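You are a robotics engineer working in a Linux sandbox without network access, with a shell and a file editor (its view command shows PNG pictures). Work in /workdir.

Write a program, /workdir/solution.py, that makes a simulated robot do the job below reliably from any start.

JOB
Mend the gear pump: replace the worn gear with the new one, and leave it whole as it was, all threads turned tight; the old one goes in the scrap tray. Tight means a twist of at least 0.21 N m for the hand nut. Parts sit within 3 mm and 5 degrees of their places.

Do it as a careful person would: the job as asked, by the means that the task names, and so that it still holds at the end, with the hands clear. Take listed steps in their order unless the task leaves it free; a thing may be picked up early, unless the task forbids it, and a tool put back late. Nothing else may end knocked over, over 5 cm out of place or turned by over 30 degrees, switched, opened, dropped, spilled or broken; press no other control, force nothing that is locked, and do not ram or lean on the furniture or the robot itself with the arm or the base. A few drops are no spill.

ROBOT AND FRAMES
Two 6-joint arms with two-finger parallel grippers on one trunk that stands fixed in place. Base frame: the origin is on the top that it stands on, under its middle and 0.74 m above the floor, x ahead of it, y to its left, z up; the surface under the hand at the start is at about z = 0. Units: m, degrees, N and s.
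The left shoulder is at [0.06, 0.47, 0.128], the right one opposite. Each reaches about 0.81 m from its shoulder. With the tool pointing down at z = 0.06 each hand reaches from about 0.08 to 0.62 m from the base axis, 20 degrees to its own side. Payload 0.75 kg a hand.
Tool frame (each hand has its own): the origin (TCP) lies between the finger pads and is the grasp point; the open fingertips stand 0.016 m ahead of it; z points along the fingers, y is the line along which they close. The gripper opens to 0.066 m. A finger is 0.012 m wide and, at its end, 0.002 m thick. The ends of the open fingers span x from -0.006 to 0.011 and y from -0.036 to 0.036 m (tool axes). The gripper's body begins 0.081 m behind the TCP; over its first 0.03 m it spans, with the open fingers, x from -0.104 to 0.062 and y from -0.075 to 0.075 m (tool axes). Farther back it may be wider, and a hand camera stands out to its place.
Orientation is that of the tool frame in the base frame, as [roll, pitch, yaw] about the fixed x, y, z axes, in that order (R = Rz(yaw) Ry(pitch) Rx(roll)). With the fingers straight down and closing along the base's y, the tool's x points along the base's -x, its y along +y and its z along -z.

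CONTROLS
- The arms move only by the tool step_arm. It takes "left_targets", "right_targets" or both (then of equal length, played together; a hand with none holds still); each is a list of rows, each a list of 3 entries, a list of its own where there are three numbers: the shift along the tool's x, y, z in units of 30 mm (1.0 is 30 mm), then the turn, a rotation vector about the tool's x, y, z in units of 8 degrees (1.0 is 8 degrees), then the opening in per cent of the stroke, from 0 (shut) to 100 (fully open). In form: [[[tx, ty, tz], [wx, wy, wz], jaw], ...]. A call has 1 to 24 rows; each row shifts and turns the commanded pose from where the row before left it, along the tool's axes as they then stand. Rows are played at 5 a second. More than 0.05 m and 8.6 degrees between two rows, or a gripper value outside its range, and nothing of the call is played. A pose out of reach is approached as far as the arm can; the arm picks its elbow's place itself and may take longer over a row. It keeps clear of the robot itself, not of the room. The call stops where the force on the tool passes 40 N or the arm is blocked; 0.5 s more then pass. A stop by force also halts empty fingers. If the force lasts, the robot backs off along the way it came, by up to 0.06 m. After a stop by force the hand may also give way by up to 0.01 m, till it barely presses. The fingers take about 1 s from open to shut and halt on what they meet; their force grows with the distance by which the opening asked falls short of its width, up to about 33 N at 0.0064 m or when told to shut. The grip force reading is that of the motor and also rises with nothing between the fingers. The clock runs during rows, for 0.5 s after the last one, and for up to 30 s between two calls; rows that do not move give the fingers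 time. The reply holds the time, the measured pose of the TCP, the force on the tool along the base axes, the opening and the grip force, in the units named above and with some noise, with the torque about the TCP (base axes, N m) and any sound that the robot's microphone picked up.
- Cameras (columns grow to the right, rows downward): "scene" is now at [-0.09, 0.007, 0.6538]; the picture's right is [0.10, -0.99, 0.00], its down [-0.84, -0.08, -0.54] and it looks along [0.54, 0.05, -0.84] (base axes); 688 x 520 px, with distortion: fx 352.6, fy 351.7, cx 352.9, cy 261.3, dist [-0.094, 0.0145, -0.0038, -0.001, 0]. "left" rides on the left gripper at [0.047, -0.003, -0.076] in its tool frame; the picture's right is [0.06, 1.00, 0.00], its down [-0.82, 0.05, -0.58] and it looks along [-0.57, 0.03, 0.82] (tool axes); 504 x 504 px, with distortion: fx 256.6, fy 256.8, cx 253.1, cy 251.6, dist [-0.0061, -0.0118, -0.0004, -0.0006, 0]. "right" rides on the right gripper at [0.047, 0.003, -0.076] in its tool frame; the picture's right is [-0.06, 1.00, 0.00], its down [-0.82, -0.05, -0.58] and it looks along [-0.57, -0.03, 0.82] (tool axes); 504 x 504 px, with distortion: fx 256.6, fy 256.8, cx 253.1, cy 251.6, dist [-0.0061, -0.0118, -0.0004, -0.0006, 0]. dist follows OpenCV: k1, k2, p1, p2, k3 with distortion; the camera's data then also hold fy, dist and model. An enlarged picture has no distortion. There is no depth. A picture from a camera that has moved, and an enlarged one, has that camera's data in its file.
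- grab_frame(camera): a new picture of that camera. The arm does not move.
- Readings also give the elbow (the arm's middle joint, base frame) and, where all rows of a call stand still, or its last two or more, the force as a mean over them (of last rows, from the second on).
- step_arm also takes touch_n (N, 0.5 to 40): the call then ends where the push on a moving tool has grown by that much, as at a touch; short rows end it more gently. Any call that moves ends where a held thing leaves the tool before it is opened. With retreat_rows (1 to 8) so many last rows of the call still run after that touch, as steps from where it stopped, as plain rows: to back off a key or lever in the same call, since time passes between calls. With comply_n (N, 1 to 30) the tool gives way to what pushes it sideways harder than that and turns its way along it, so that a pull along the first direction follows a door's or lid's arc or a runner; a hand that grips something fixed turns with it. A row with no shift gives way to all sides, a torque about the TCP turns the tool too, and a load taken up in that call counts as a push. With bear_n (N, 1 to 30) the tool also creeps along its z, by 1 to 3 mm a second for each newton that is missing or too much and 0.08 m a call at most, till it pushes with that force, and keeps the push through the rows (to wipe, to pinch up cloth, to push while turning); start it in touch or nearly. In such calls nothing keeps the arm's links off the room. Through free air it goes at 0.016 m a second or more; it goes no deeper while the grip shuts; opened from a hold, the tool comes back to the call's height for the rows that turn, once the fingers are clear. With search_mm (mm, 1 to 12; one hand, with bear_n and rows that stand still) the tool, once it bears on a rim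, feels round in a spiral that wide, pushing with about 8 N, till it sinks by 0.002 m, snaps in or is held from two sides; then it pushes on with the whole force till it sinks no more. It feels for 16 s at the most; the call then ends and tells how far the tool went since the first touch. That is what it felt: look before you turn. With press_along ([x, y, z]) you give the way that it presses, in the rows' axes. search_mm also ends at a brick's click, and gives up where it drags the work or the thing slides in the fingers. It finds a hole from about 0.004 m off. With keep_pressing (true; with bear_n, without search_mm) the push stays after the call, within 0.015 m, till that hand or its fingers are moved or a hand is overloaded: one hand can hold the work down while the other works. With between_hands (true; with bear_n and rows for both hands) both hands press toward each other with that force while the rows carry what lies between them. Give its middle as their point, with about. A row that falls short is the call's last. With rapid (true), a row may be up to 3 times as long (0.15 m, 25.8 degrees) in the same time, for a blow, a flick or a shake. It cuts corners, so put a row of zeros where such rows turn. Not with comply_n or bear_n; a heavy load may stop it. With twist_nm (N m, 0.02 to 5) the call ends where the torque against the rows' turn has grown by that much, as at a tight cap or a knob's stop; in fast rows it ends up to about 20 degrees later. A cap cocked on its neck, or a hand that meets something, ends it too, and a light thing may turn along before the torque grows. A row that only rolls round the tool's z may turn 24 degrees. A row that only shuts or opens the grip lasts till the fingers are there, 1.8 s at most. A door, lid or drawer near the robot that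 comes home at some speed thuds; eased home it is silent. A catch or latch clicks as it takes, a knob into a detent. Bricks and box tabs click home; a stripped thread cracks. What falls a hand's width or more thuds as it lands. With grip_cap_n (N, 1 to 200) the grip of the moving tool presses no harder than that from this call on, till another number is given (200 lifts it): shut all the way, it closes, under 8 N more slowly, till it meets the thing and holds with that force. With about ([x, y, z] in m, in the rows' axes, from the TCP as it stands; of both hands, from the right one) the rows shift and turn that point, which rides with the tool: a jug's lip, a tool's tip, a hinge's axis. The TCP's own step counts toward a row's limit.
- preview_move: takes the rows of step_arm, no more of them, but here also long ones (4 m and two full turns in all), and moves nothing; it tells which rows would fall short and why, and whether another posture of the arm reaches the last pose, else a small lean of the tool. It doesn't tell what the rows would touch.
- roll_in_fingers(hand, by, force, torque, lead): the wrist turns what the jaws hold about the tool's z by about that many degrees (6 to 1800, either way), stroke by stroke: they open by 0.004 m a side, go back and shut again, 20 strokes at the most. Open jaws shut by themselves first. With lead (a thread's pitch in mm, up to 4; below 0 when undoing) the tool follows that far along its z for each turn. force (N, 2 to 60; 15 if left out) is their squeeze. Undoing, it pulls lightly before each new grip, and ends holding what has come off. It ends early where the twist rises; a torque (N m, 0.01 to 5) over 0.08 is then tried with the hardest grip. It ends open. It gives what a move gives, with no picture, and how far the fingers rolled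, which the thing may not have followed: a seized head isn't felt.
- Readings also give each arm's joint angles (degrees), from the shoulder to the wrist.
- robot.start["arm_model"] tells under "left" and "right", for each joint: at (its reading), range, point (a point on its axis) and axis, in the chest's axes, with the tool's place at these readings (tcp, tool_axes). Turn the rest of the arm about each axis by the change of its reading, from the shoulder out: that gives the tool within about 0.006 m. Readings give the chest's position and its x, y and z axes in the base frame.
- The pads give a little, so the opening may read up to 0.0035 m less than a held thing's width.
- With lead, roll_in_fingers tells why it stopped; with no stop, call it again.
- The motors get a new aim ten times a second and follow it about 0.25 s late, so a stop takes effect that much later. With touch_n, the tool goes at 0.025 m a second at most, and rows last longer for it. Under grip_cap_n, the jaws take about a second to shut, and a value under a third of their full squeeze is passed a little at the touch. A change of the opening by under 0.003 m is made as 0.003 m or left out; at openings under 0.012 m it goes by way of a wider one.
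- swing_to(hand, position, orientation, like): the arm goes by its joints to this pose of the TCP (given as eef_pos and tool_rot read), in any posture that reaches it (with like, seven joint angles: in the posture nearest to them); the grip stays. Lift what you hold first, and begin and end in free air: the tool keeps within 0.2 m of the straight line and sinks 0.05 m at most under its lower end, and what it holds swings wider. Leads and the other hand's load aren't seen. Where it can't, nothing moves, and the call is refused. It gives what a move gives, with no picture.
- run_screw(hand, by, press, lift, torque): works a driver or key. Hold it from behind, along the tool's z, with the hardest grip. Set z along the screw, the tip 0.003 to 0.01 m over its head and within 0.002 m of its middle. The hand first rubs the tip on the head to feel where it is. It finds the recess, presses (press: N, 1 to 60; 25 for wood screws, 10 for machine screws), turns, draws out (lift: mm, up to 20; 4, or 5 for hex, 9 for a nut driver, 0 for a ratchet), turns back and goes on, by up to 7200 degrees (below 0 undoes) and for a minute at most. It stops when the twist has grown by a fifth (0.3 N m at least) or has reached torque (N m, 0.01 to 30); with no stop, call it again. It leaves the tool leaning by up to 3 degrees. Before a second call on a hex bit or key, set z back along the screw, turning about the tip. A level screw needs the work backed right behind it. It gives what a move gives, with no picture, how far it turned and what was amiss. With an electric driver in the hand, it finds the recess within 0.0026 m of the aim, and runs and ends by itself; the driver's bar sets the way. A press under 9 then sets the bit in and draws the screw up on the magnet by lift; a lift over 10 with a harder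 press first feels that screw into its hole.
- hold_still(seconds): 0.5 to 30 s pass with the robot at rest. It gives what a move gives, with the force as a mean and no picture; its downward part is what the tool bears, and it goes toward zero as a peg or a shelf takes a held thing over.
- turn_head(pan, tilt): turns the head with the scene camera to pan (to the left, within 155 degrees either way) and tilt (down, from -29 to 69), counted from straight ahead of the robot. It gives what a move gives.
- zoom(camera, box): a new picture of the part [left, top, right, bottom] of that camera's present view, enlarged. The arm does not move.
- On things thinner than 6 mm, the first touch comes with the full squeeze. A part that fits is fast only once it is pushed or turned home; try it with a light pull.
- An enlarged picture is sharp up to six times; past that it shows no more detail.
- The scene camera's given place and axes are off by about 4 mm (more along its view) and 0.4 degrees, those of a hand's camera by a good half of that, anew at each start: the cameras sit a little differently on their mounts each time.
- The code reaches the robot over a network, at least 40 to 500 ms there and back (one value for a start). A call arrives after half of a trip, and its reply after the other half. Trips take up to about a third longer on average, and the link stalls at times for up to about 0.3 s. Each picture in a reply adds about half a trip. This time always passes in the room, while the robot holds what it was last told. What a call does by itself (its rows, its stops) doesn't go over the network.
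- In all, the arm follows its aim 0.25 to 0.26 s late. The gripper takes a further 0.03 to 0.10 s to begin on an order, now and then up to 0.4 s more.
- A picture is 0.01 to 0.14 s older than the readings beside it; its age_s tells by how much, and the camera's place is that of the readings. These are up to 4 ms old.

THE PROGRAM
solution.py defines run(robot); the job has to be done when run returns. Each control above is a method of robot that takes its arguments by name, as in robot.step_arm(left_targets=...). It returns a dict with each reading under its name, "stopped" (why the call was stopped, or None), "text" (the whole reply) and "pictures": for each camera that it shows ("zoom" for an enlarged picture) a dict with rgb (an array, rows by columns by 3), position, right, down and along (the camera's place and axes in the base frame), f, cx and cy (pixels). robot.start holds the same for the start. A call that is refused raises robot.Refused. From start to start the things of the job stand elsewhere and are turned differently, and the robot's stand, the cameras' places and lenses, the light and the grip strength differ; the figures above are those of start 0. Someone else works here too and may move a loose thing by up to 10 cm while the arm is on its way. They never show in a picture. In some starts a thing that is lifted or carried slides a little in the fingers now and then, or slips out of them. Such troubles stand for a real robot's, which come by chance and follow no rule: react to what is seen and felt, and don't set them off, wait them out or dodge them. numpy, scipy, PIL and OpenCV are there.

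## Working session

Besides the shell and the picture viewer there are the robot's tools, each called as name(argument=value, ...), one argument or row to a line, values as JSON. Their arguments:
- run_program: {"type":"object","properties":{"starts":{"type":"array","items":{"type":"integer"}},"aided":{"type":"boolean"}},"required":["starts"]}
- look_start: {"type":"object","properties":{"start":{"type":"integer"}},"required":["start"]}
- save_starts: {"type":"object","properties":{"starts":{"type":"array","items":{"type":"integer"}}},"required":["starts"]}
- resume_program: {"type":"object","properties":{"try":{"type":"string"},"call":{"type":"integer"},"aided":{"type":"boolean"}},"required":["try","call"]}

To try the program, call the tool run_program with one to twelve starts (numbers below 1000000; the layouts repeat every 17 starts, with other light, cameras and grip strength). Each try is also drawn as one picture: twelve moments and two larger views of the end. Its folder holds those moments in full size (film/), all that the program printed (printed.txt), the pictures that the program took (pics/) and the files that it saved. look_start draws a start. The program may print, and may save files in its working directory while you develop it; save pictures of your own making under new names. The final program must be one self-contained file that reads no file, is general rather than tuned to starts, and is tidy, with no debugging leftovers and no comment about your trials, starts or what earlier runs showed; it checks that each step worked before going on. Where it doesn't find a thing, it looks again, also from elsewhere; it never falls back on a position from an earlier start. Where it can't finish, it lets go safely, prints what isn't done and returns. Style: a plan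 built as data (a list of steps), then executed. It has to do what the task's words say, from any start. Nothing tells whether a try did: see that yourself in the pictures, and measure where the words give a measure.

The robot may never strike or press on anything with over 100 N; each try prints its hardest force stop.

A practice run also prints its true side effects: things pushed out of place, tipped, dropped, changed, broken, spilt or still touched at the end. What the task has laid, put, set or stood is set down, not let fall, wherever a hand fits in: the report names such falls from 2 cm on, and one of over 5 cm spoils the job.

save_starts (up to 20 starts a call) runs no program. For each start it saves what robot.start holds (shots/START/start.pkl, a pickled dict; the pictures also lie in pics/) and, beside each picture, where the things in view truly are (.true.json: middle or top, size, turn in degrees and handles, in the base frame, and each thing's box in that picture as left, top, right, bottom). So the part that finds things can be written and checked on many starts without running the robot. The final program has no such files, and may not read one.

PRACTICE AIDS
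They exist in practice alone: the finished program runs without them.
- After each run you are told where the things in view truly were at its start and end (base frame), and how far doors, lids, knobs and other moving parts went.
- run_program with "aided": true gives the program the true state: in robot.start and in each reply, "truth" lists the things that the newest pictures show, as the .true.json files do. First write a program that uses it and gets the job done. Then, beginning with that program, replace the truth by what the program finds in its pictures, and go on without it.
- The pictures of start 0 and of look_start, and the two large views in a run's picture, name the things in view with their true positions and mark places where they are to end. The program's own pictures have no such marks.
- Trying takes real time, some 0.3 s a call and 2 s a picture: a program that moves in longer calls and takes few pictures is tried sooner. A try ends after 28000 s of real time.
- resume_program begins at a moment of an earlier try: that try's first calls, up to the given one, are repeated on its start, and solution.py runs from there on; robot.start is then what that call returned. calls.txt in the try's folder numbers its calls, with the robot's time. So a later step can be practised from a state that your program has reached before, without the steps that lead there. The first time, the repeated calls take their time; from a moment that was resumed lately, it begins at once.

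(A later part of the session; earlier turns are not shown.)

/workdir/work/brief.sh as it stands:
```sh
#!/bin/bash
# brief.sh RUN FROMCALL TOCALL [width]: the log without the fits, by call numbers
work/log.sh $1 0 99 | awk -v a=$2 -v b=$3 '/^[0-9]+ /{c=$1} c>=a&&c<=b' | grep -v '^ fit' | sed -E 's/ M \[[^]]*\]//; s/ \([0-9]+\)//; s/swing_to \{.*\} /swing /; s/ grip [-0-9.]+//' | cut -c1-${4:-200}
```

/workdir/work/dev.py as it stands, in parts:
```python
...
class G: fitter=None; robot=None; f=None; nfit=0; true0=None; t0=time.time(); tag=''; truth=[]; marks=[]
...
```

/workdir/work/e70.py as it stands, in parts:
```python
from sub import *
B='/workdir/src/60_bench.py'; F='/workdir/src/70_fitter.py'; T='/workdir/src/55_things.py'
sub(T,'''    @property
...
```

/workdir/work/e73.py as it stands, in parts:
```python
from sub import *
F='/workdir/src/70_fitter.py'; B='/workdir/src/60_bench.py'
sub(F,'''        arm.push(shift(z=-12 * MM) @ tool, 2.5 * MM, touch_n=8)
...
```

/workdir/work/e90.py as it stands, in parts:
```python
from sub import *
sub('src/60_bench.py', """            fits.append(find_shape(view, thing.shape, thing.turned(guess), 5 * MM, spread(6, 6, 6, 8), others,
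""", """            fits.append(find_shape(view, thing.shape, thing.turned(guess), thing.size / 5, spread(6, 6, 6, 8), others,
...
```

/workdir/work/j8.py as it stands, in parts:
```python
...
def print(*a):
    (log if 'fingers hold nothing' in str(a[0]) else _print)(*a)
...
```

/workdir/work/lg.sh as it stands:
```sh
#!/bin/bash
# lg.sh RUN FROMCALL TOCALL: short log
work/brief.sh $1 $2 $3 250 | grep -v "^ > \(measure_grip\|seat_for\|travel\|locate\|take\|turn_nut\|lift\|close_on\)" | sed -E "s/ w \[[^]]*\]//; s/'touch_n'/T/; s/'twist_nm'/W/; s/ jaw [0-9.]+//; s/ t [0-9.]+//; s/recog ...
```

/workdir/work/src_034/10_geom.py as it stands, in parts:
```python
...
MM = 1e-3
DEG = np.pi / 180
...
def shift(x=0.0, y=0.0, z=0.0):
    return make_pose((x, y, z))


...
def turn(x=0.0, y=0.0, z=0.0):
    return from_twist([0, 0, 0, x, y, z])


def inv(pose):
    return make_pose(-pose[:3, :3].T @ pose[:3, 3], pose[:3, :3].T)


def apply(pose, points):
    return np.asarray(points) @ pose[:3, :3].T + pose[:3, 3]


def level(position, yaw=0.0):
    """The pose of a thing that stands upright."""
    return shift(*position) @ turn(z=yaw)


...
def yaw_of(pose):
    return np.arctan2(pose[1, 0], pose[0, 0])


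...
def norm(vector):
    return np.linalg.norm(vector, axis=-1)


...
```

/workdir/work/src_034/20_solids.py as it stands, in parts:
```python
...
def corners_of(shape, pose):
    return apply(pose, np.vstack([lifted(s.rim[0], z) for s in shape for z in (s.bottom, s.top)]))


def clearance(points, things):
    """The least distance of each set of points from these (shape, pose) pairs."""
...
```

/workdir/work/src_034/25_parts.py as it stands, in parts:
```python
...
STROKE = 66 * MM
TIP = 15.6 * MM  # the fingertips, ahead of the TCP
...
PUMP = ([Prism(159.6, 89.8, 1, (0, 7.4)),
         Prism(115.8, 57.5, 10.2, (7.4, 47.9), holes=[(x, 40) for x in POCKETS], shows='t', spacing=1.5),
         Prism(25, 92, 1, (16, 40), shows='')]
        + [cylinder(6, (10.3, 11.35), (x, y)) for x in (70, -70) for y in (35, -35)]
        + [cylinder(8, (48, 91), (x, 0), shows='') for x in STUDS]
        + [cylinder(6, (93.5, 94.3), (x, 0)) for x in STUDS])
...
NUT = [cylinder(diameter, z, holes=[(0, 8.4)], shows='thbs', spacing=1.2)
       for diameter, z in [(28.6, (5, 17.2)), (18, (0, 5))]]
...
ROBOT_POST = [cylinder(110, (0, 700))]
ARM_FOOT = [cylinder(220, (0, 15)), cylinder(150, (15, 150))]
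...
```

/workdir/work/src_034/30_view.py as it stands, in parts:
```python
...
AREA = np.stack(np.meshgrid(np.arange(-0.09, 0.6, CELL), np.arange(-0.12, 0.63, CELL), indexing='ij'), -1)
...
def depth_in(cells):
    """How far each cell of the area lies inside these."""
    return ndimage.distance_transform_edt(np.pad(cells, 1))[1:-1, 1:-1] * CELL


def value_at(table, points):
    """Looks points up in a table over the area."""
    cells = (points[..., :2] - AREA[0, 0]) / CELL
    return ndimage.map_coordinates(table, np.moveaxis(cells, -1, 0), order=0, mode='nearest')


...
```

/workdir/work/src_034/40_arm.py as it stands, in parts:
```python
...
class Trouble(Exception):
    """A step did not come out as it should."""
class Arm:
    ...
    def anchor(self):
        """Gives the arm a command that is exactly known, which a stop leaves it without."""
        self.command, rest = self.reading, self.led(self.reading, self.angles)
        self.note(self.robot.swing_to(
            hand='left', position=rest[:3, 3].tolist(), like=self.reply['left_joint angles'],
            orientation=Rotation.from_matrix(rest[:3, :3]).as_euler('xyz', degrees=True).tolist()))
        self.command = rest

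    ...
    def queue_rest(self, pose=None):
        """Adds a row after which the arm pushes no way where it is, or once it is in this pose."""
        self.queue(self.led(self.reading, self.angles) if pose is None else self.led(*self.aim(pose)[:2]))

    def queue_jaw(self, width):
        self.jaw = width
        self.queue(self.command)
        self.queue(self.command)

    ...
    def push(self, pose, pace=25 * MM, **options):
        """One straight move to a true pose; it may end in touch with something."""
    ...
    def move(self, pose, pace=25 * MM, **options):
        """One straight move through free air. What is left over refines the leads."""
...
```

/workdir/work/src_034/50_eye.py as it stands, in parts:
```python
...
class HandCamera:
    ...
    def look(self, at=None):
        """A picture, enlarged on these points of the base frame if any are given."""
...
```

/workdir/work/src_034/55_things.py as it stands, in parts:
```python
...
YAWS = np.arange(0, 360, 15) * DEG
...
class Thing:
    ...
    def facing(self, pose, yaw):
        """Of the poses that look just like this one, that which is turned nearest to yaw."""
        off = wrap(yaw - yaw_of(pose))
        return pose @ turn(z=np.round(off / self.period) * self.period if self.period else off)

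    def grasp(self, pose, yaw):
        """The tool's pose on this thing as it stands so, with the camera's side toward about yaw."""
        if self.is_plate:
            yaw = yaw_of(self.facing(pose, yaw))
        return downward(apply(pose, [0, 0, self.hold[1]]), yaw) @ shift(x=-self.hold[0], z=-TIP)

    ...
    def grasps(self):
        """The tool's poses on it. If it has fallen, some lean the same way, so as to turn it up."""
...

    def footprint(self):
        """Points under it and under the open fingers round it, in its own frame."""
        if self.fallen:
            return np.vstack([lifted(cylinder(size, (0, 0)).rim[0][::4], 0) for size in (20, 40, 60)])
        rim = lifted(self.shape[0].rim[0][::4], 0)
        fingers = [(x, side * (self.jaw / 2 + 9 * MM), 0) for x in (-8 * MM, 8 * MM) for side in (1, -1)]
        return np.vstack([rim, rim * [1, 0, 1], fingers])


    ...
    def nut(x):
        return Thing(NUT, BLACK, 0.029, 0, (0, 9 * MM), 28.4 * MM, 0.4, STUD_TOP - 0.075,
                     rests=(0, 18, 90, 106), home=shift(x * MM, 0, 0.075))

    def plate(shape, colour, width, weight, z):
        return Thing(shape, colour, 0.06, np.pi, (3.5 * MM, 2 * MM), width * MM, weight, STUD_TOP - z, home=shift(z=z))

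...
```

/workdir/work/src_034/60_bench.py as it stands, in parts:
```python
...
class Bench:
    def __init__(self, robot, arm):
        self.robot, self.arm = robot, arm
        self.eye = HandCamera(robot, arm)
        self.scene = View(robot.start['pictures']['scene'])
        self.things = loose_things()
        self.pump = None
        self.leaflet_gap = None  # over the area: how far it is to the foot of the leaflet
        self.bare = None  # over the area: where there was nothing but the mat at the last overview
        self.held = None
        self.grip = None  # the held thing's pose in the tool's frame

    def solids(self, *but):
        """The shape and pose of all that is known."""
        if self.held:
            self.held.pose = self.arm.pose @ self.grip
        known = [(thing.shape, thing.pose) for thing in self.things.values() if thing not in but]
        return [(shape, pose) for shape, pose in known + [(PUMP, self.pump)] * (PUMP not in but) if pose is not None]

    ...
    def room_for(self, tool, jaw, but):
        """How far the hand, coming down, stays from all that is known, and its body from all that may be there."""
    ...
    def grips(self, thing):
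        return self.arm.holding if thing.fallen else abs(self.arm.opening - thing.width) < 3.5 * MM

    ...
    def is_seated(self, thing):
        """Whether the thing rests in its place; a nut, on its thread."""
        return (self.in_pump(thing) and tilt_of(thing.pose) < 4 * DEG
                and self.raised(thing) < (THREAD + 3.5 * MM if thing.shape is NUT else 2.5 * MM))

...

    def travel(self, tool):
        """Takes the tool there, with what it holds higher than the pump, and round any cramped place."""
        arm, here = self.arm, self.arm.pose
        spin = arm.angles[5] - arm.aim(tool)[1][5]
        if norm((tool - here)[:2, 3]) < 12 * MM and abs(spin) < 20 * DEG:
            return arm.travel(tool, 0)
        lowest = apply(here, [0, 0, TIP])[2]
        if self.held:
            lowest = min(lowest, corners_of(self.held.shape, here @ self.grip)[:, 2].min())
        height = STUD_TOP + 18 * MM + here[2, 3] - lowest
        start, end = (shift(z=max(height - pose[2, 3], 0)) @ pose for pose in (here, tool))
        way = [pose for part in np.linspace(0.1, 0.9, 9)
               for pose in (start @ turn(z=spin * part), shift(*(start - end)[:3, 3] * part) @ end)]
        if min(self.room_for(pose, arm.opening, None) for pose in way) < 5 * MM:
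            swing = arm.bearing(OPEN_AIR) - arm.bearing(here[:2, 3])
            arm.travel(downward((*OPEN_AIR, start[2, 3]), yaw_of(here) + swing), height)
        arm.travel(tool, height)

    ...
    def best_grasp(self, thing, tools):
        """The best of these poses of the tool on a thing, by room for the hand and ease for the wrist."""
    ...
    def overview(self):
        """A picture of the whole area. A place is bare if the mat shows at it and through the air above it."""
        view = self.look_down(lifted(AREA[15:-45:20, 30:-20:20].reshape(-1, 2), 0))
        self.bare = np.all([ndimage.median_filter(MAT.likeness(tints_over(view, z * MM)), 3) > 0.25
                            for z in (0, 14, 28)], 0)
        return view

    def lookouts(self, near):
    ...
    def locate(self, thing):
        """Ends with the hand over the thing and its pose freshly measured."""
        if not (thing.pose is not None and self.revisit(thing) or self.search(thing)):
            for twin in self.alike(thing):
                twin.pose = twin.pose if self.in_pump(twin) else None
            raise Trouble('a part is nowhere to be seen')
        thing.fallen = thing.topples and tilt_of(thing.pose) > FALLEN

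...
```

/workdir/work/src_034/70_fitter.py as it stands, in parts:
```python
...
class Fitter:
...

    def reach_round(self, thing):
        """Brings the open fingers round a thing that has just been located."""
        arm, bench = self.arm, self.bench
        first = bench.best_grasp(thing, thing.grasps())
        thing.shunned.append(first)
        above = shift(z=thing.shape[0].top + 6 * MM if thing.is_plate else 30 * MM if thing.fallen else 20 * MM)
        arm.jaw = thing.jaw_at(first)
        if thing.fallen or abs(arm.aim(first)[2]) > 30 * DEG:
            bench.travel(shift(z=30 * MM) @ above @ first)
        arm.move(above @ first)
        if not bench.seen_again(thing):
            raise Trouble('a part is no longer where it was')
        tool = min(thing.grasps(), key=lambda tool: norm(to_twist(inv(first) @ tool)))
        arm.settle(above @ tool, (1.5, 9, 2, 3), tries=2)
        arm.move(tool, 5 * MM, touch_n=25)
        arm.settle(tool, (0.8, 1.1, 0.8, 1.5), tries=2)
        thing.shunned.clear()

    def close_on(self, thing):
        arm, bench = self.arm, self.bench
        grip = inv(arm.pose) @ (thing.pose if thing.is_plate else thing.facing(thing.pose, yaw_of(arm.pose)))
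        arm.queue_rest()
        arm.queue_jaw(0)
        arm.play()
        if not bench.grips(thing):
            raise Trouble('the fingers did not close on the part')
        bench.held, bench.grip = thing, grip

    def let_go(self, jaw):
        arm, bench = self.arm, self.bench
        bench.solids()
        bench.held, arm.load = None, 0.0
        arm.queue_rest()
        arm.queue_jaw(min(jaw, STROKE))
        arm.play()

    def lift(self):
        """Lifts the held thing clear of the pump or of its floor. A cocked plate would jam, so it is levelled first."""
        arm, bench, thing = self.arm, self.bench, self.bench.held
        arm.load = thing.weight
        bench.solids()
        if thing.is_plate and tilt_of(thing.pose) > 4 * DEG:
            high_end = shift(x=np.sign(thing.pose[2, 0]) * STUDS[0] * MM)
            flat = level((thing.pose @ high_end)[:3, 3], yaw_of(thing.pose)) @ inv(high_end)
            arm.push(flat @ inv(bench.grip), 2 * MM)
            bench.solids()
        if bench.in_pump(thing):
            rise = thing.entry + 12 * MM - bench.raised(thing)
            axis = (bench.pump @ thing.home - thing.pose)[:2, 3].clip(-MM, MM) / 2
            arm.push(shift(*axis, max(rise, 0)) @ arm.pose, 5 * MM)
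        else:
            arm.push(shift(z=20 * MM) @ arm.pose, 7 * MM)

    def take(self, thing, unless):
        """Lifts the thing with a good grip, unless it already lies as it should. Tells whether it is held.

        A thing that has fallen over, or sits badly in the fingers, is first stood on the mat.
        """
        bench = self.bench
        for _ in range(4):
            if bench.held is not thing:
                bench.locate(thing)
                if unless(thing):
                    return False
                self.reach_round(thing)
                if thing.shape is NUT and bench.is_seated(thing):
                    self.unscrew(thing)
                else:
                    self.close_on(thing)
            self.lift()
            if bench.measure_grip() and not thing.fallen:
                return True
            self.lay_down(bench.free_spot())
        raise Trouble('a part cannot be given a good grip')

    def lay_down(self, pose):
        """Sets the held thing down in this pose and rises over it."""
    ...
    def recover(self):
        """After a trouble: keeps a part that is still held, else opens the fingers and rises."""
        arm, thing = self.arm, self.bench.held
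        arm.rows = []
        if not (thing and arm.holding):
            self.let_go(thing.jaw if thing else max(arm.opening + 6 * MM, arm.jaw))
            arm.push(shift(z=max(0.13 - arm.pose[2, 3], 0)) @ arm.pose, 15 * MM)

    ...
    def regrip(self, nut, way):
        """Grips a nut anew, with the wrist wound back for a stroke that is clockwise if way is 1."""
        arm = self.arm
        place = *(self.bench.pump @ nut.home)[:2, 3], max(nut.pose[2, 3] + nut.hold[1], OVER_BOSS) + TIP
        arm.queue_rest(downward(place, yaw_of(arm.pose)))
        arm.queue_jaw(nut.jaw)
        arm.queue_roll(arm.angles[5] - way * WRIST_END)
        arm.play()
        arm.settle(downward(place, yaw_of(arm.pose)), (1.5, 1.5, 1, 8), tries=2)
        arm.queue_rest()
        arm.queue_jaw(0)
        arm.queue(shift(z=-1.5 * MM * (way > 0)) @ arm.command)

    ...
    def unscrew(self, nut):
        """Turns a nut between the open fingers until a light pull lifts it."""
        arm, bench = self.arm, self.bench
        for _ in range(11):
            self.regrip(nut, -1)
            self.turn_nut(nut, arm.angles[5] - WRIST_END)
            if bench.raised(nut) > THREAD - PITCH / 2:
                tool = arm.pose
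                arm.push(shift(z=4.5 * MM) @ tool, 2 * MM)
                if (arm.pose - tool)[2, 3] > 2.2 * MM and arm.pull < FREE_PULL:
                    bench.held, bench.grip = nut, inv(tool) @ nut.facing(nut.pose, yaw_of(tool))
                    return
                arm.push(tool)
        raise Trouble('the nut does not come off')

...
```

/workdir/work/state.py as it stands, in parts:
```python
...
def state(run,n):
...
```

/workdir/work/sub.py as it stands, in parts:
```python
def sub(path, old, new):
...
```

```bash
cd /workdir; cat > work/e91.py <<'EOF'
from sub import *
sub('src/55_things.py', '''    def footprint(self):
''', '''    def side_grasps(self):
        """Grasps of a plate that may be near an end, with one finger close by its side: fit only to slide it."""
        play = (STROKE - self.width) / 2 - 2 * MM
        return [self.grasp(self.pose, yaw_of(self.pose) + yaw) @ shift(x * MM, y)
                for yaw in (0, np.pi) for x in (42, -42, 0) for y in (0, play, -play)]

    def footprint(self):
''')
sub('src/60_bench.py', '''        self.held = None
        self.grip = None  # the held''', '''        self.ever_bare = np.zeros(AREA.shape[:2], bool)
        self.held = None
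        self.grip = None  # the held''')
sub('src/60_bench.py', '''                            for z in (0, 14, 28)], 0)
''', '''                            for z in (0, 14, 28)], 0)
        self.ever_bare |= self.bare
''')
sub('src/60_bench.py', '''    def travel(self, tool):
''', '''    def is_hemmed_in(self, thing):
        """Whether it is a plate on the mat with no room for the fingers at its middle, as seen or as felt."""
        if not thing.is_plate or thing.pose[2, 3] > 8 * MM:
            return False
        failures = sum(norm(apply(tool, [0, 0, TIP]) - thing.centre) < 15 * MM for tool in thing.shunned)
        return failures > 1 or self.room_round(thing, thing.pose) < 2 * MM

    def room_round(self, plate, pose):
        return max(self.room_for(plate.grasp(pose, yaw_of(pose) + yaw), STROKE, plate) for yaw in (0, np.pi))

    def way_out(self, plate):
        """The slide over the mat that gives a hemmed-in plate room, as the hand now grips it."""
        others, tool, inland = self.solids(plate), self.arm.pose, depth_in(self.ever_bare)

        def worth(slide):
            steps = [shift(*slide[:3, 3] * part) for part in np.linspace(0.2, 1, 5)]
            passing = min(min(clearance(corners_of(plate.shape, step @ plate.pose), others),
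                              self.room_for(step @ tool, STROKE, plate)) for step in steps)
            pose = slide @ plate.pose
            rooms = self.room_round(plate, pose), value_at(inland, apply(pose, plate.footprint())).min()
            return 5 * min(passing, 3 * MM) + np.minimum(rooms, 10 * MM) @ [1, 0.5] - 0.05 * norm(slide[:3, 3])

        return max((shift(*apply(turn(z=yaw), [length * MM, 0, 0])) for length in (20, 35, 55, 80)
                    for yaw in yaw_of(plate.pose) + YAWS[::2]), key=worth)

    def travel(self, tool):
''')
sub('src/70_fitter.py', '''    def reach_round(self, thing):
        """Brings the open fingers round a thing that has just been located."""
        arm, bench = self.arm, self.bench
        first = bench.best_grasp(thing, thing.grasps())
''', '''    def reach_round(self, thing, grasps=Thing.grasps):
        """Brings the open fingers round a thing that has just been located."""
        arm, bench = self.arm, self.bench
        first = bench.best_grasp(thing, grasps(thing))
''')
sub('src/70_fitter.py', '''        arm.move(above @ first)
''', '''        arm.move(above @ first, touch_n=25)
''')
sub('src/70_fitter.py', '''tool = min(thing.grasps(), key=''', '''tool = min(grasps(thing), key=''')
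sub('src/70_fitter.py', '''        thing.shunned.clear()

    def close_on(self, thing):
        arm, bench = self.arm, self.bench
        grip = inv(arm.pose) @ (thing.pose if thing.is_plate else thing.facing(thing.pose, yaw_of(arm.pose)))
        arm.queue_rest()
        arm.queue_jaw(0)
        arm.play()
        if not bench.grips(thing):
            raise Trouble('the fingers did not close on the part')
        bench.held, bench.grip = thing, grip
''', '''
    def close_on(self, thing):
        """Gives the thing's pose in the tool's frame."""
        arm, bench = self.arm, self.bench
        grip = inv(arm.pose) @ (thing.pose if thing.is_plate else thing.facing(thing.pose, yaw_of(arm.pose)))
        arm.queue_rest()
        arm.queue_jaw(0)
        arm.play()
        if not bench.grips(thing):
            raise Trouble('the fingers did not close on the part')
        thing.shunned.clear()
        return grip
''')
sub('src/70_fitter.py', '''    def lift(self):
''', '''    def slide_clear(self, plate):
        """Takes a hemmed-in plate wherever the fingers fit, and draws it over the mat to where there is room."""
        arm, bench = self.arm, self.bench
        self.reach_round(plate, Thing.side_grasps)
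        grip = self.close_on(plate)
        grip[1, 3] = 0
        plate.pose = arm.pose @ grip
        arm.push(shift(z=MM) @ bench.way_out(plate) @ arm.pose, 4 * MM, touch_n=25)
        plate.pose = arm.pose @ grip
        self.let_go(STROKE)
        arm.move(shift(z=50 * MM) @ arm.pose, 15 * MM)

    def lift(self):
''')
sub('src/70_fitter.py', '''                self.reach_round(thing)
                if thing.shape is NUT and bench.is_seated(thing):
                    self.unscrew(thing)
                else:
                    self.close_on(thing)
''', '''                if bench.is_hemmed_in(thing):
                    self.slide_clear(thing)
                    continue
                self.reach_round(thing)
                bench.grip = (self.unscrew if thing.shape is NUT and bench.is_seated(thing) else self.close_on)(thing)
                bench.held = thing
''')
sub('src/70_fitter.py', '''        """Turns a nut between the open fingers until a light pull lifts it."""''', '''        """Turns a nut between the open fingers until a light pull lifts it. Gives its pose in the tool's frame."""''')
sub('src/70_fitter.py', '''                    bench.held, bench.grip = nut, inv(tool) @ nut.facing(nut.pose, yaw_of(tool))
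                    return
''', '''                    return inv(tool) @ nut.facing(nut.pose, yaw_of(tool))
''')
EOF
grep -n "shunned" src/*.py
```

```text
src/55_things.py:28:    shunned: list = field(default_factory=list)  # the tool's poses from which it could not be seen or reached
src/60_bench.py:113:                           for other in thing.shunned)
src/60_bench.py:393:        thing.shunned += [] if found else [tool]
src/70_fitter.py:23:        thing.shunned.append(first)
src/70_fitter.py:35:        thing.shunned.clear()
```

```bash
cd /workdir && cat >> work/e91.py <<'EOF'
sub('src/70_fitter.py', '''        arm = self.arm
        place = *(self.bench.pump''', '''        arm = self.arm
        nut.shunned.clear()
        place = *(self.bench.pump''')
EOF
work/py work/e91.py && ./mk && awk 'length>120' solution.py; cat work/state.py; sed -n 14,125p src/70_fitter.py
```

```text
1845 solution.py
from lib import *
class Fake:
    Refused=KeyError
    def preview_move(s,**k): return {'text':'every row is in reach'}
def state(run,n):
    s=pickle.load(open(rundir(run)+'/ckpt_%02d.pkl'%n,'rb'))
    def new(cls,d): o=cls.__new__(cls); o.__dict__.update(d); return o
    view=lambda d:new(View,dict(d,blocked=np.zeros(d['blocked'],np.uint8)))
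    robot=Fake(); arm=new(Arm,dict(s['arm'],robot=robot))
    b=new(Bench,dict(s['bench'],robot=robot,arm=arm,things=loose_things(),scene=view(s['scene']),eye=new(HandCamera,dict(s['eye'],robot=robot,arm=arm,lens=view(s['lens'])))))
    for k,v in s['things'].items(): b.things[k].home,b.things[k].pose=v[:2]
    b.held=b.things.get(s['held'])
    return new(Fitter,dict(arm=arm,bench=b)),b
        self.arm = Arm(robot)
        self.bench = Bench(robot, self.arm)

    # Taking hold and letting go

    def reach_round(self, thing, grasps=Thing.grasps):
        """Brings the open fingers round a thing that has just been located."""
        arm, bench = self.arm, self.bench
        first = bench.best_grasp(thing, grasps(thing))
        thing.shunned.append(first)
        above = shift(z=thing.shape[0].top + 6 * MM if thing.is_plate else 30 * MM if thing.fallen else 20 * MM)
        arm.jaw = thing.jaw_at(first)
        if thing.fallen or abs(arm.aim(first)[2]) > 30 * DEG:
            bench.travel(shift(z=30 * MM) @ above @ first)
        arm.move(above @ first, touch_n=25)
        if not bench.seen_again(thing):
            raise Trouble('a part is no longer where it was')
        tool = min(grasps(thing), key=lambda tool: norm(to_twist(inv(first) @ tool)))
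        arm.settle(above @ tool, (1.5, 9, 2, 3), tries=2)
        arm.move(tool, 5 * MM, touch_n=25)
        arm.settle(tool, (0.8, 1.1, 0.8, 1.5), tries=2)

    def close_on(self, thing):
        """Gives the thing's pose in the tool's frame."""
        arm, bench = self.arm, self.bench
        grip = inv(arm.pose) @ (thing.pose if thing.is_plate else thing.facing(thing.pose, yaw_of(arm.pose)))
        arm.queue_rest()
        arm.queue_jaw(0)
        arm.play()
        if not bench.grips(thing):
            raise Trouble('the fingers did not close on the part')
        thing.shunned.clear()
        return grip

    def let_go(self, jaw):
        arm, bench = self.arm, self.bench
        bench.solids()
        bench.held, arm.load = None, 0.0
        arm.queue_rest()
        arm.queue_jaw(min(jaw, STROKE))
        arm.play()

    def slide_clear(self, plate):
        """Takes a hemmed-in plate wherever the fingers fit, and draws it over the mat to where there is room."""
        arm, bench = self.arm, self.bench
        self.reach_round(plate, Thing.side_grasps)
        grip = self.close_on(plate)
        grip[1, 3] = 0
        plate.pose = arm.pose @ grip
        arm.push(shift(z=MM) @ bench.way_out(plate) @ arm.pose, 4 * MM, touch_n=25)
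        plate.pose = arm.pose @ grip
        self.let_go(STROKE)
        arm.move(shift(z=50 * MM) @ arm.pose, 15 * MM)

    def lift(self):
        """Lifts the held thing clear of the pump or of its floor. A cocked plate would jam, so it is levelled first."""
        arm, bench, thing = self.arm, self.bench, self.bench.held
        arm.load = thing.weight
        bench.solids()
        if thing.is_plate and tilt_of(thing.pose) > 4 * DEG:
            high_end = shift(x=np.sign(thing.pose[2, 0]) * STUDS[0] * MM)
            flat = level((thing.pose @ high_end)[:3, 3], yaw_of(thing.pose)) @ inv(high_end)
            arm.push(flat @ inv(bench.grip), 2 * MM)
            bench.solids()
        if bench.in_pump(thing):
            rise = thing.entry + 12 * MM - bench.raised(thing)
            axis = (bench.pump @ thing.home - thing.pose)[:2, 3].clip(-MM, MM) / 2
            arm.push(shift(*axis, max(rise, 0)) @ arm.pose, 5 * MM)
        else:
            arm.push(shift(z=20 * MM) @ arm.pose, 7 * MM)

    def take(self, thing, unless):
        """Lifts the thing with a good grip, unless it already lies as it should. Tells whether it is held.

        A thing that has fallen over, or sits badly in the fingers, is first stood on the mat.
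        """
        bench = self.bench
        for _ in range(4):
            if bench.held is not thing:
                bench.locate(thing)
                if unless(thing):
                    return False
                if bench.is_hemmed_in(thing):
                    self.slide_clear(thing)
                    continue
                self.reach_round(thing)
                bench.grip = (self.unscrew if thing.shape is NUT and bench.is_seated(thing) else self.close_on)(thing)
                bench.held = thing
            self.lift()
            if bench.measure_grip() and not thing.fallen:
                return True
            self.lay_down(bench.free_spot())
        raise Trouble('a part cannot be given a good grip')

    def lay_down(self, pose):
        """Sets the held thing down in this pose and rises over it."""
        arm, bench, thing = self.arm, self.bench, self.bench.held
        bench.travel(shift(z=28 * MM) @ pose @ inv(bench.grip))
        sure = bench.measure_grip()
        tool = pose @ inv(bench.grip)
        arm.move(shift(z=(12 if sure else 24) * MM) @ tool, 7 * MM)
        for _ in range(3):  # a joint's friction can pass for a touch
            arm.push(shift(z=-12 * MM) @ tool, 2.5 * MM, touch_n=8)
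            if (arm.pose - tool)[2, 3] < 5 * MM:
                break
        self.let_go(max(thing.jaw + 8 * MM, arm.opening + 12 * MM))
        arm.move(shift(z=thing.height - thing.hold[1] + 30 * MM) @ arm.pose, 15 * MM)

    def recover(self):
        """After a trouble: keeps a part that is still held, else opens the fingers and rises."""
        arm, thing = self.arm, self.bench.held
        arm.rows = []
```

```bash
cd /workdir && cat > work/t65.py <<'EOF'
from state import *
import time,sys
rng=np.random.default_rng(0); rows=[]
class A(Arm): pose=None
for k in range(49,61):
    f,b=state('031_%d'%k,9); b.ever_bare=np.any([state('031_%d'%k,n)[1].bare for n in range(1,10)],0)
    b.arm.__class__=A; b.arm.pose=np.eye(4)
    P=[t for t in b.things.values() if t.is_plate]
    print(k,'parked room',[round(b.room_round(p,p.pose)/MM) for p in P],[b.is_hemmed_in(p) for p in P],flush=True)
    for p in P:
        home=p.pose; n=0
        while n<14:
            d=rng.uniform(-.1,.1,2)
            if not .04<norm(d)<.1: continue
            p.pose=shift(*d)@home@turn(z=rng.normal(0,10*DEG)); c=corners_of(p.shape,p.pose)
            inner=apply(p.pose,[(x,y,.004) for x in np.linspace(-.05,.05,9) for y in (-.015,0,.015)])
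            gap=min(clearance(np.vstack([c,inner]),b.solids(p)+[(ROBOT_POST,np.eye(4)),(ARM_FOOT,shift(*b.arm.pivots[0,:2]))]),value_at(b.leaflet_gap,c).min())
            tray=b.things['tray']
            if gap<4*MM or (np.abs(apply(inv(tray.pose),p.centre)[:2])<.06).all(): continue
            n+=1; r=b.room_round(p,p.pose)
            if not b.is_hemmed_in(p): rows.append((gap,r,np.nan,np.nan,0)); continue
            try: tool=b.best_grasp(p,p.side_grasps())
            except Trouble: print('   unreachable',p.pose[:2,3]); continue
            rs=b.room_for(tool,STROKE,p); b.arm.pose=tool; t=time.time(); w=b.way_out(p); t=time.time()-t
            r2=b.room_round(p,w@p.pose); rows.append((gap,r,rs,r2,norm(w[:3,3])))
            near=min([(clearance(c,[(o.shape,o.pose)]),nm) for nm,o in b.things.items() if o is not p and o.pose is not None]+[(clearance(c,[(PUMP,b.pump)]),'pump'),(value_at(b.leaflet_gap,c).min(),'leaflet'),(clearance(c,[(ROBOT_POST,np.eye(4)),(ARM_FOOT,shift(*b.arm.pivots[0,:2]))]),'robot')])[1]
            if rs<0 or r2<2*MM: print('   gap %.0f to %s: middle %.0f side %.0f after %.0f slide %.0f (%.1fs)'%(gap/MM,near,r/MM,rs/MM,r2/MM,norm(w[:3,3])/MM,t))
        p.pose=home
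R=np.array(rows)/MM
for g in (4,10,15):
    S=R[R[:,0]>=g]; print('gap>=',g,len(S),'hemmed',(S[:,1]<2).sum(),'middle<-3',(S[:,1]<-3).sum(),'side<0',(S[:,2]<0).sum(),'side<-3',(S[:,2]<-3).sum(),'after<2',(S[:,3]<2).sum())
EOF
time work/py work/t65.py
```

```text
49 parked room [14, 29, 27] [np.False_, np.False_, np.False_]
   gap 4 to pump: middle -6 side -2 after 11 slide 35 (1.5s)
   gap 33 to bearing plate: middle -5 side -2 after 13 slide 55 (1.5s)
   gap 27 to robot: middle -3 side -9 after 36 slide 80 (1.4s)
50 parked room [15, 25, 20] [np.False_, np.False_, np.False_]
51 parked room [25, 24, 22] [np.False_, np.False_, np.False_]
   gap 4 to pump: middle -4 side -1 after 15 slide 80 (1.4s)
52 parked room [12, 17, 18] [np.False_, np.False_, np.False_]
   gap 4 to pump: middle -5 side -1 after 13 slide 55 (1.6s)
   gap 12 to leaflet: middle -19 side -3 after 12 slide 55 (1.4s)
53 parked room [15, 22, 24] [np.False_, np.False_, np.False_]
   gap 15 to leaflet: middle -17 side -7 after 19 slide 55 (1.4s)
   gap 12 to leaflet: middle -12 side -1 after 14 slide 35 (1.4s)
   gap 17 to leaflet: middle -13 side -1 after 15 slide 35 (1.4s)
   gap 9 to leaflet: middle -16 side -4 after 11 slide 35 (1.4s)
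54 parked room [13, 24, 23] [np.False_, np.False_, np.False_]
55 parked room [20, 16, 29] [np.False_, np.False_, np.False_]
   gap 9 to left nut: middle -6 side -0 after 4 slide 20 (1.2s)
   gap 11 to left nut: middle -19 side -4 after 26 slide 55 (1.3s)
   gap 12 to leaflet: middle -21 side -15 after 8 slide 80 (1.4s)
   gap 18 to leaflet: middle -18 side -12 after 13 slide 80 (1.3s)
   gap 9 to leaflet: middle -22 side -7 after 16 slide 55 (1.2s)
   gap 35 to robot: middle -4 side -7 after 20 slide 80 (1.4s)
   gap 17 to robot: middle -5 side -10 after 17 slide 80 (1.4s)
56 parked room [23, 26, 18] [np.False_, np.False_, np.False_]
   gap 7 to right nut: middle -4 side -0 after 11 slide 35 (1.5s)
   gap 21 to leaflet: middle -17 side -9 after 17 slide 80 (1.4s)
   gap 12 to leaflet: middle -20 side -12 after 27 slide 80 (1.5s)
   gap 18 to leaflet: middle -20 side -9 after 14 slide 80 (1.4s)
   gap 18 to leaflet: middle -17 side -9 after 4 slide 55 (1.3s)
57 parked room [16, 25, 19] [np.False_, np.False_, np.False_]
   gap 16 to robot: middle -32 side -15 after 29 slide 80 (1.3s)
   gap 23 to robot: middle -26 side -20 after 17 slide 80 (1.3s)
   gap 15 to robot: middle -27 side -29 after 7 slide 80 (1.3s)
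   gap 25 to robot: middle -24 side -18 after 5 slide 80 (1.3s)
58 parked room [14, 16, 15] [np.False_, np.False_, np.False_]
59 parked room [13, 20, 24] [np.False_, np.False_, np.False_]
60 parked room [18, 20, 14] [np.False_, np.False_, np.False_]
   gap 29 to robot: middle -20 side -7 after 23 slide 55 (1.3s)
   gap 19 to tray: middle -20 side -6 after 28 slide 55 (1.3s)
   gap 16 to robot: middle -32 side -13 after 31 slide 80 (1.3s)
   gap 11 to robot: middle -39 side -32 after 32 slide 80 (1.3s)
   gap 9 to leaflet: middle -26 side -11 after 4 slide 80 (1.2s)
   gap 18 to leaflet: middle -17 side -8 after 29 slide 80 (1.2s)
   gap 18 to leaflet: middle -19 side -9 after 10 slide 55 (1.2s)
   gap 15 to leaflet: middle -17 side -8 after 14 slide 35 (1.2s)
gap>= 4 504 hemmed 133 middle<-3 77 side<0 34 side<-3 25 after<2 0
gap>= 10 366 hemmed 75 middle<-3 56 side<0 26 side<-3 22 after<2 0
gap>= 15 301 hemmed 56 middle<-3 43 side<0 20 side<-3 18 after<2 0
real	3m23.475s
user	3m20.633s
sys	0m0.253s
```

```bash
cd /workdir && cat > work/j11.py <<'EOF'
def hem(fitter,name,side,gap,along,yaw):
    """fault injection: leaves a plate beside the pump"""
    a=fitter.arm; b=fitter.bench; p=b.things[name]
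    fitter.take(p,lambda t:False); f=lambda g:b.pump@level((along*MM,side*(45*MM+g*MM+p.width/2),0),yaw*DEG)
    fitter.lay_down(p.facing(f(32),yaw_of(p.pose))); b.locate(p)
    fitter.reach_round(p,lambda t:[t.grasp(t.pose,np.pi/2)@shift(-42*MM*np.sign(along or 1)*-1,0)]); g=fitter.close_on(p)
    goal=p.facing(f(gap),yaw_of(p.pose)); a.push(goal@inv(g),4*MM,touch_n=25); p.pose=a.pose@g
    a.queue_rest(); a.queue_jaw(p.width+4*MM); a.play(); a.push(shift(z=70*MM)@a.pose,10*MM); a.queue_jaw(STROKE); a.play(); b.eye.look()
    print(' hemmed',name,'call',G.robot.n,[(np.round(apply(inv(b.pump),t['centre'])/MM),t['yaw']) for t in G.truth if name.split()[0] in t['name']])
_slide=Fitter.slide_clear
def slide(self,p):
    p0=p.pose; _slide(self,p); print('  slid',np.round((inv(self.bench.pump)@p.pose-inv(self.bench.pump)@p0)[:3,3]/MM),'call',G.robot.n)
Fitter.slide_clear=slide
def job(fitter,first):
    b=fitter.bench
    if not hasattr(b,'ever_bare'): b.ever_bare=b.bare.copy()
    fitter.arm.anchor()
    for n,spec in [(9,('wear plate',-1,12,5,0)),(10,('bearing plate',-1,8,-20,0)),(11,('cover',1,10,10,0))]:
        try: hem(fitter,*spec)
        except Trouble as e: print(' injection trouble',e); fitter.recover()
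        if not steps(fitter,n,n+1): break
EOF
./mk j11
```

```text
1984 solution.py
```

resume_program(
  try="033_start70",
  call=227,
  aided=true,
)

```text
start 70: the program ran to its end; ended at 636 s after 202 calls; force stops 0; side effects: none; picture: runs/036_start70/film.png
truly, at the start (base frame, m): new gear middle [0.375, 0.333, 0.025], turned 86.0 degrees; wear plate middle [0.26, 0.222, 0.052], turned -90.0 degrees; bearing plate middle [0.26, 0.222, 0.061], turned -90.0 degrees; pump cover middle [0.26, 0.222, 0.077], turned -90.0 degrees; hand nut middle [0.26, 0.268, 0.084], turned -90.0 degrees; hand nut middle [0.26, 0.176, 0.084], turned -90.0 degrees; scrap tray top [0.232, 0.017, 0.004], turned -76.0 degrees; leaflet middle [0.539, -0.358, 0.133], turned -90.0 degrees; stirrer gland middle [0.262, -0.719, 0.077], turned -90.0 degrees; stem thermometer middle [0.2, -0.719, 0.049], turned -90.0 degrees; leaflet middle [0.566, 0.221, 0.133], turned -97.0 degrees; vent plug middle [0.315, -0.168, 0.024], turned -90.0 degrees; hose nozzle middle [0.24, -0.172, 0.024], turned -90.0 degrees; vacuum sensor middle [0.39, -0.172, 0.026], turned -90.0 degrees
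truly, at the end (base frame, m): drive gear middle [0.26, 0.237, 0.04], turned -90.0 degrees; wear plate middle [0.26, 0.222, 0.052], turned -90.0 degrees; bearing plate middle [0.26, 0.222, 0.061], turned -90.0 degrees; pump cover middle [0.26, 0.222, 0.077], turned -90.0 degrees; hand nut middle [0.082, 0.216, 0.009], turned -153.0 degrees; hand nut middle [0.243, 0.116, 0.009], turned -137.0 degrees; worn gear middle [0.216, 0.049, 0.022], turned -152.0 degrees; scrap tray top [0.232, 0.018, 0.004], turned -76.0 degrees; scrap tray middle [0.232, 0.018, 0.018], turned -76.0 degrees; leaflet middle [0.566, 0.221, 0.133], turned -97.0 degrees; centring ring middle [0.226, -0.102, 0.007], turned -90.0 degrees; centring ring middle [0.298, -0.102, 0.007], turned -90.0 degrees; stirrer gland middle [0.262, -0.719, 0.077], turned -90.0 degrees; leaflet middle [0.539, -0.358, 0.133], turned -90.0 degrees; centring ring middle [0.37, -0.102, 0.007], turned -90.0 degrees; stem thermometer middle [0.2, -0.719, 0.049], turned -90.0 degrees
resuming at step 9 t 357.6 357.6
 hemmed wear plate call 257 [(array([ -8., -69.,   4.]), -90.0)]
  slid [-14. -36.  -2.] call 267
 hemmed bearing plate call 323 [(array([-29., -65.,   5.]), -89.0)]
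  slid [ 28. -50.  -2.] call 333
 hemmed cover call 391 [(array([11., 92., 11.]), -91.0)]
  slid [ 0. 36. -2.] call 401
ckpts 10@294 11@359 12@429 real 342
```

```bash
cd /workdir; work/lg.sh 036_70 257 270; work/lg.sh 036_70 323 336;  work/lg.sh 036_70 391 404; ./mk j2
```

```text
257 grab_frame {'camera': 'left'}
PRINT hemmed wear plate call 257 [(array([-8., -69., 4.]), -90.0)]
===== 9 put back the wear plate
258 rows 9 d [-40.3 -5.53 25.16] F [1.3 -2.2 5.9] open 65.9 q5 -44.2 tip [-0.15 -83.54 66.9] yaw -0.2 tilt [-0.78 -0.89]
 rec wear plate True sup 1.00 tilt 0 [2.62 -82. 1.84]
 TRUE wear plate [-3. -81. 4.] yaw -180.0 tilt 0 [0.0, 0.008]
 > slide_clear
 > reach_round
260 {T: 25} rows 4 d [44.61 8.36 50.55] F [1.3 -2.4 6.1] open 65.9 q5 -50.1 tip [41.45 -90.47 13.42] yaw -0.3 tilt [-0.19 -0.26]
 rec wear plate True sup 1.00 tilt 0 [3.83 -81.25 0.5]
 TRUE wear plate [-3. -81. 4.] yaw -180.0 tilt 0 [0.0, 0.008]
262 rows 2 d [-2.86 -0.38 -12.01] F [11. -7. -5.5] open 65.9 q5 -50.0 tip [42.28 -89.3 12.74] yaw -0.3 tilt [-0.11 -0.05]
263 {T: 25} rows 4 d [2.99 -2.74 27.32] F [1.5 -0.5 7.7] open 65.9 q5 -49.6 tip [42.17 -88.71 -1.39] yaw 0.2 tilt [-0.08 -0.07]
264 rows 3 d [-2.04 3.72 -8.62] F [6.8 -5.7 -0.2] open 47.7 q5 -49.6 tip [42.44 -88.57 -1.66] yaw 0.2 tilt [-0.08 -0.07]
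265 {T: 25} rows 10 d [-19. 28.81 7.22] F [-11.4 8.9 0.2] open 47.7 q5 -50.4 tip [26.64 -117.92 -1.8] yaw 0.0 tilt [-0.01 0.09]
 > let_go
266 rows 3 d [0.07 -0.66 -5.32] F [7.9 -6.3 0.] open 65.9 q5 -50.4 tip [26.53 -118.13 -1.95] yaw 0.0 tilt [-0.1 0.08]
267 rows 5 d [-3.69 4.53 -59.7] F [0.6 0. -9.6] open 65.9 q5 -50.3 tip [26.94 -118.47 47.23] yaw -0.0 tilt [-0.05 -0.08]
PRINT slid [-14. -36. -2.] call 267
268 rows 10 d [-40.32 -5.69 10.37] F [1.6 -1.8 6.2] open 65.9 q5 -45.7 tip [-17.64 -121.4 57.41] yaw -0.2 tilt [-0.76 -1.1]
 rec wear plate True sup 1.00 tilt 0 [-14.2 -117.18 0.57]
 TRUE wear plate [-22. -115. 4.] yaw -185.0 tilt 0 [0.0, 0.008]
 > reach_round
270 {T: 25} rows 3 d [-0.85 -6.23 45.7] F [2.5 -2.6 5.9] open 65.9 q5 -49.7 tip [-18.01 -116.61 10.87] yaw -4.6 tilt [0.13 0.19]
 rec wear plate True sup 1.00 tilt 0 [-13.74 -116.4 0.6]
 TRUE wear plate [-22. -115. 4.] yaw -185.0 tilt 0 [0.0, 0.008]
323 grab_frame {'camera': 'left'}
PRINT hemmed bearing plate call 323 [(array([-29., -65., 5.]), -89.0)]
===== 10 put back the bearing plate
324 rows 9 d [44.27 -1.01 18.22] F [0.1 -2.9 6.4] open 65.9 q5 -41.0 tip [-25.53 -79.94 69.55] yaw -0.2 tilt [-0.86 -0.97]
 rec bearing plate True sup 1.00 tilt 0 [-18.51 -78.62 2.5]
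 TRUE bearing plate [-24. -77. 5.] yaw -179.0 tilt 0 [0.0, 0.01]
 > slide_clear
 > reach_round
326 {T: 25} rows 4 d [-42.73 -0.12 52.86] F [-8.4 11.7 2.8] open 65.9 q5 -37.4 tip [-63.11 -85.02 14.88] yaw 0.8 tilt [-0.28 0.09]
 rec bearing plate True sup 1.00 tilt 0 [-18.44 -79.47 1.94]
 TRUE bearing plate [-24. -77. 5.] yaw -179.0 tilt 0 [0.0, 0.01]
328 {T: 25} rows 5 d [5.9 -3.35 20.3] F [-0.2 1.6 7.2] open 65.5 q5 -36.7 tip [-63.29 -86.25 -0.73] yaw 1.1 tilt [0.18 -0.09]
329 rows 2 d [-3.75 3.79 -12.34] F [5.9 -6.7 -0.7] open 65.9 q5 -37.1 tip [-63.86 -86.41 -0.69] yaw 0.7 tilt [-0.03 -0.1]
330 rows 3 d [0.43 0.74 1.02] F [1.1 -1.3 0.3] open 51.1 q5 -37.2 tip [-64.24 -85.49 -0.78] yaw 0.7 tilt [-0.15 -0.01]
331 {T: 25} rows 15 d [24.12 50.68 5.93] F [-12.3 9.9 0.] open 51.1 q5 -43.9 tip [-36.35 -129.74 -1.95] yaw 0.9 tilt [-0.01 0.69]
 > let_go
332 rows 3 d [-1.48 -3.6 -4.66] F [-0.1 0.3 -0.8] open 65.9 q5 -44.0 tip [-36.71 -129.3 -1.51] yaw 0.8 tilt [-0.04 0.89]
333 rows 5 d [-4.48 3.92 -62.61] F [0.5 -1. -8.9] open 65.9 q5 -44.0 tip [-36.32 -128.75 49.36] yaw 0.8 tilt [0.19 1.04]
PRINT slid [28. -50. -2.] call 333
334 rows 10 d [43.89 0.67 9.43] F [0.6 -1. 6.1] open 65.9 q5 -47.9 tip [2.57 -129.02 60.27] yaw 0.7 tilt [-0.76 -0.85]
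 rec bearing plate True sup 1.00 tilt 0 [10.08 -129.08 1.46]
 TRUE bearing plate [1. -127. 5.] yaw -179.0 tilt 0 [0.0, 0.01]
 > reach_round
336 {T: 25} rows 3 d [6.25 -2.97 46.38] F [0.9 -1.7 6.2] open 65.9 q5 -47.3 tip [6.84 -126.85 13.39] yaw 1.6 tilt [-0.11 0.15]
 rec bearing plate True sup 1.00 tilt 0 [10.56 -127.64 1.65]
 TRUE bearing plate [1. -127. 5.] yaw -179.0 tilt 0 [0.0, 0.01]
391 grab_frame {'camera': 'left'}
PRINT hemmed cover call 391 [(array([11., 92., 11.]), -91.0)]
===== 11 put back the cover
392 rows 9 d [-38.01 -4.89 17.9] F [-0.8 -0.5 8.] open 65.9 q5 -21.3 tip [2.45 83.96 67.98] yaw -0.2 tilt [-0.82 -0.63]
 rec cover True sup 1.00 tilt 0 [8.96 82.03 11.67]
 TRUE pump cover [15. 80. 11.] yaw -181.0 tilt 0 [0.0, 0.021]
 > slide_clear
 > reach_round
394 {T: 25} rows 4 d [-42.19 -9.29 47.29] F [-3.2 10.6 2.6] open 65.9 q5 -18.0 tip [-38.23 88.06 17.28] yaw -0.5 tilt [0. 0.02]
 rec cover True sup 1.00 tilt 0 [7.88 80.69 9.77]
 TRUE pump cover [15. 80. 11.] yaw -181.0 tilt 0 [0.0, 0.021]
396 rows 1 d [1.04 3.35 1.99] F [-4. 8.7 3.1] open 65.9 q5 -18.4 tip [-38.55 86.15 15.79] yaw -0.6 tilt [-0.1 0.03]
397 {T: 25} rows 4 d [5.52 -1.32 16.88] F [-0.6 -1.5 8.1] open 65.9 q5 -18.6 tip [-38.13 85.13 2.3] yaw -0.6 tilt [-0.01 0.05]
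398 rows 3 d [-4.65 0.35 -7.18] F [2.1 -1. 0.4] open 54.0 q5 -18.6 tip [-37.92 84.38 2.13] yaw -0.7 tilt [0. -0.15]
399 {T: 25} rows 10 d [3.42 -35.68 -5.] F [5.4 -14.1 -8.2] open 54.0 q5 -12.1 tip [-37.02 118.87 2.31] yaw -0.8 tilt [0.22 -0.38]
 > let_go
400 rows 3 d [0.85 1.78 4.31] F [-0.1 -1.8 -3.5] open 65.9 q5 -12.4 tip [-37. 119.52 2.11] yaw -1.0 tilt [0.11 -0.27]
401 rows 5 d [-6.68 1.91 -55.76] F [-0.6 -1.6 -10.1] open 65.9 q5 -12.5 tip [-37.27 118.97 51.93] yaw -1.0 tilt [-0.07 -0.4]
PRINT slid [0. 36. -2.] call 401
402 rows 10 d [44.51 3.92 -3.27] F [-1.7 -1.4 6.6] open 65.9 q5 -16.1 tip [2.96 116.57 68.15] yaw -1.0 tilt [-0.95 -0.51]
 rec cover True sup 1.00 tilt 0 [10.22 119.97 12.07]
 TRUE pump cover [19. 116. 11.] yaw -181.0 tilt 0 [0.0, 0.021]
 > reach_round
404 {T: 25} rows 3 d [6.76 -4.52 47.42] F [2.2 -1.3 7.9] open 65.9 q5 -16.4 tip [6.83 120.28 17.86] yaw -1.6 tilt [-0.09 -0.05]
 rec cover True sup 1.00 tilt 0 [9.47 120.5 10.9]
 TRUE pump cover [19. 116. 11.] yaw -181.0 tilt 0 [0.0, 0.021]
1964 solution.py
```

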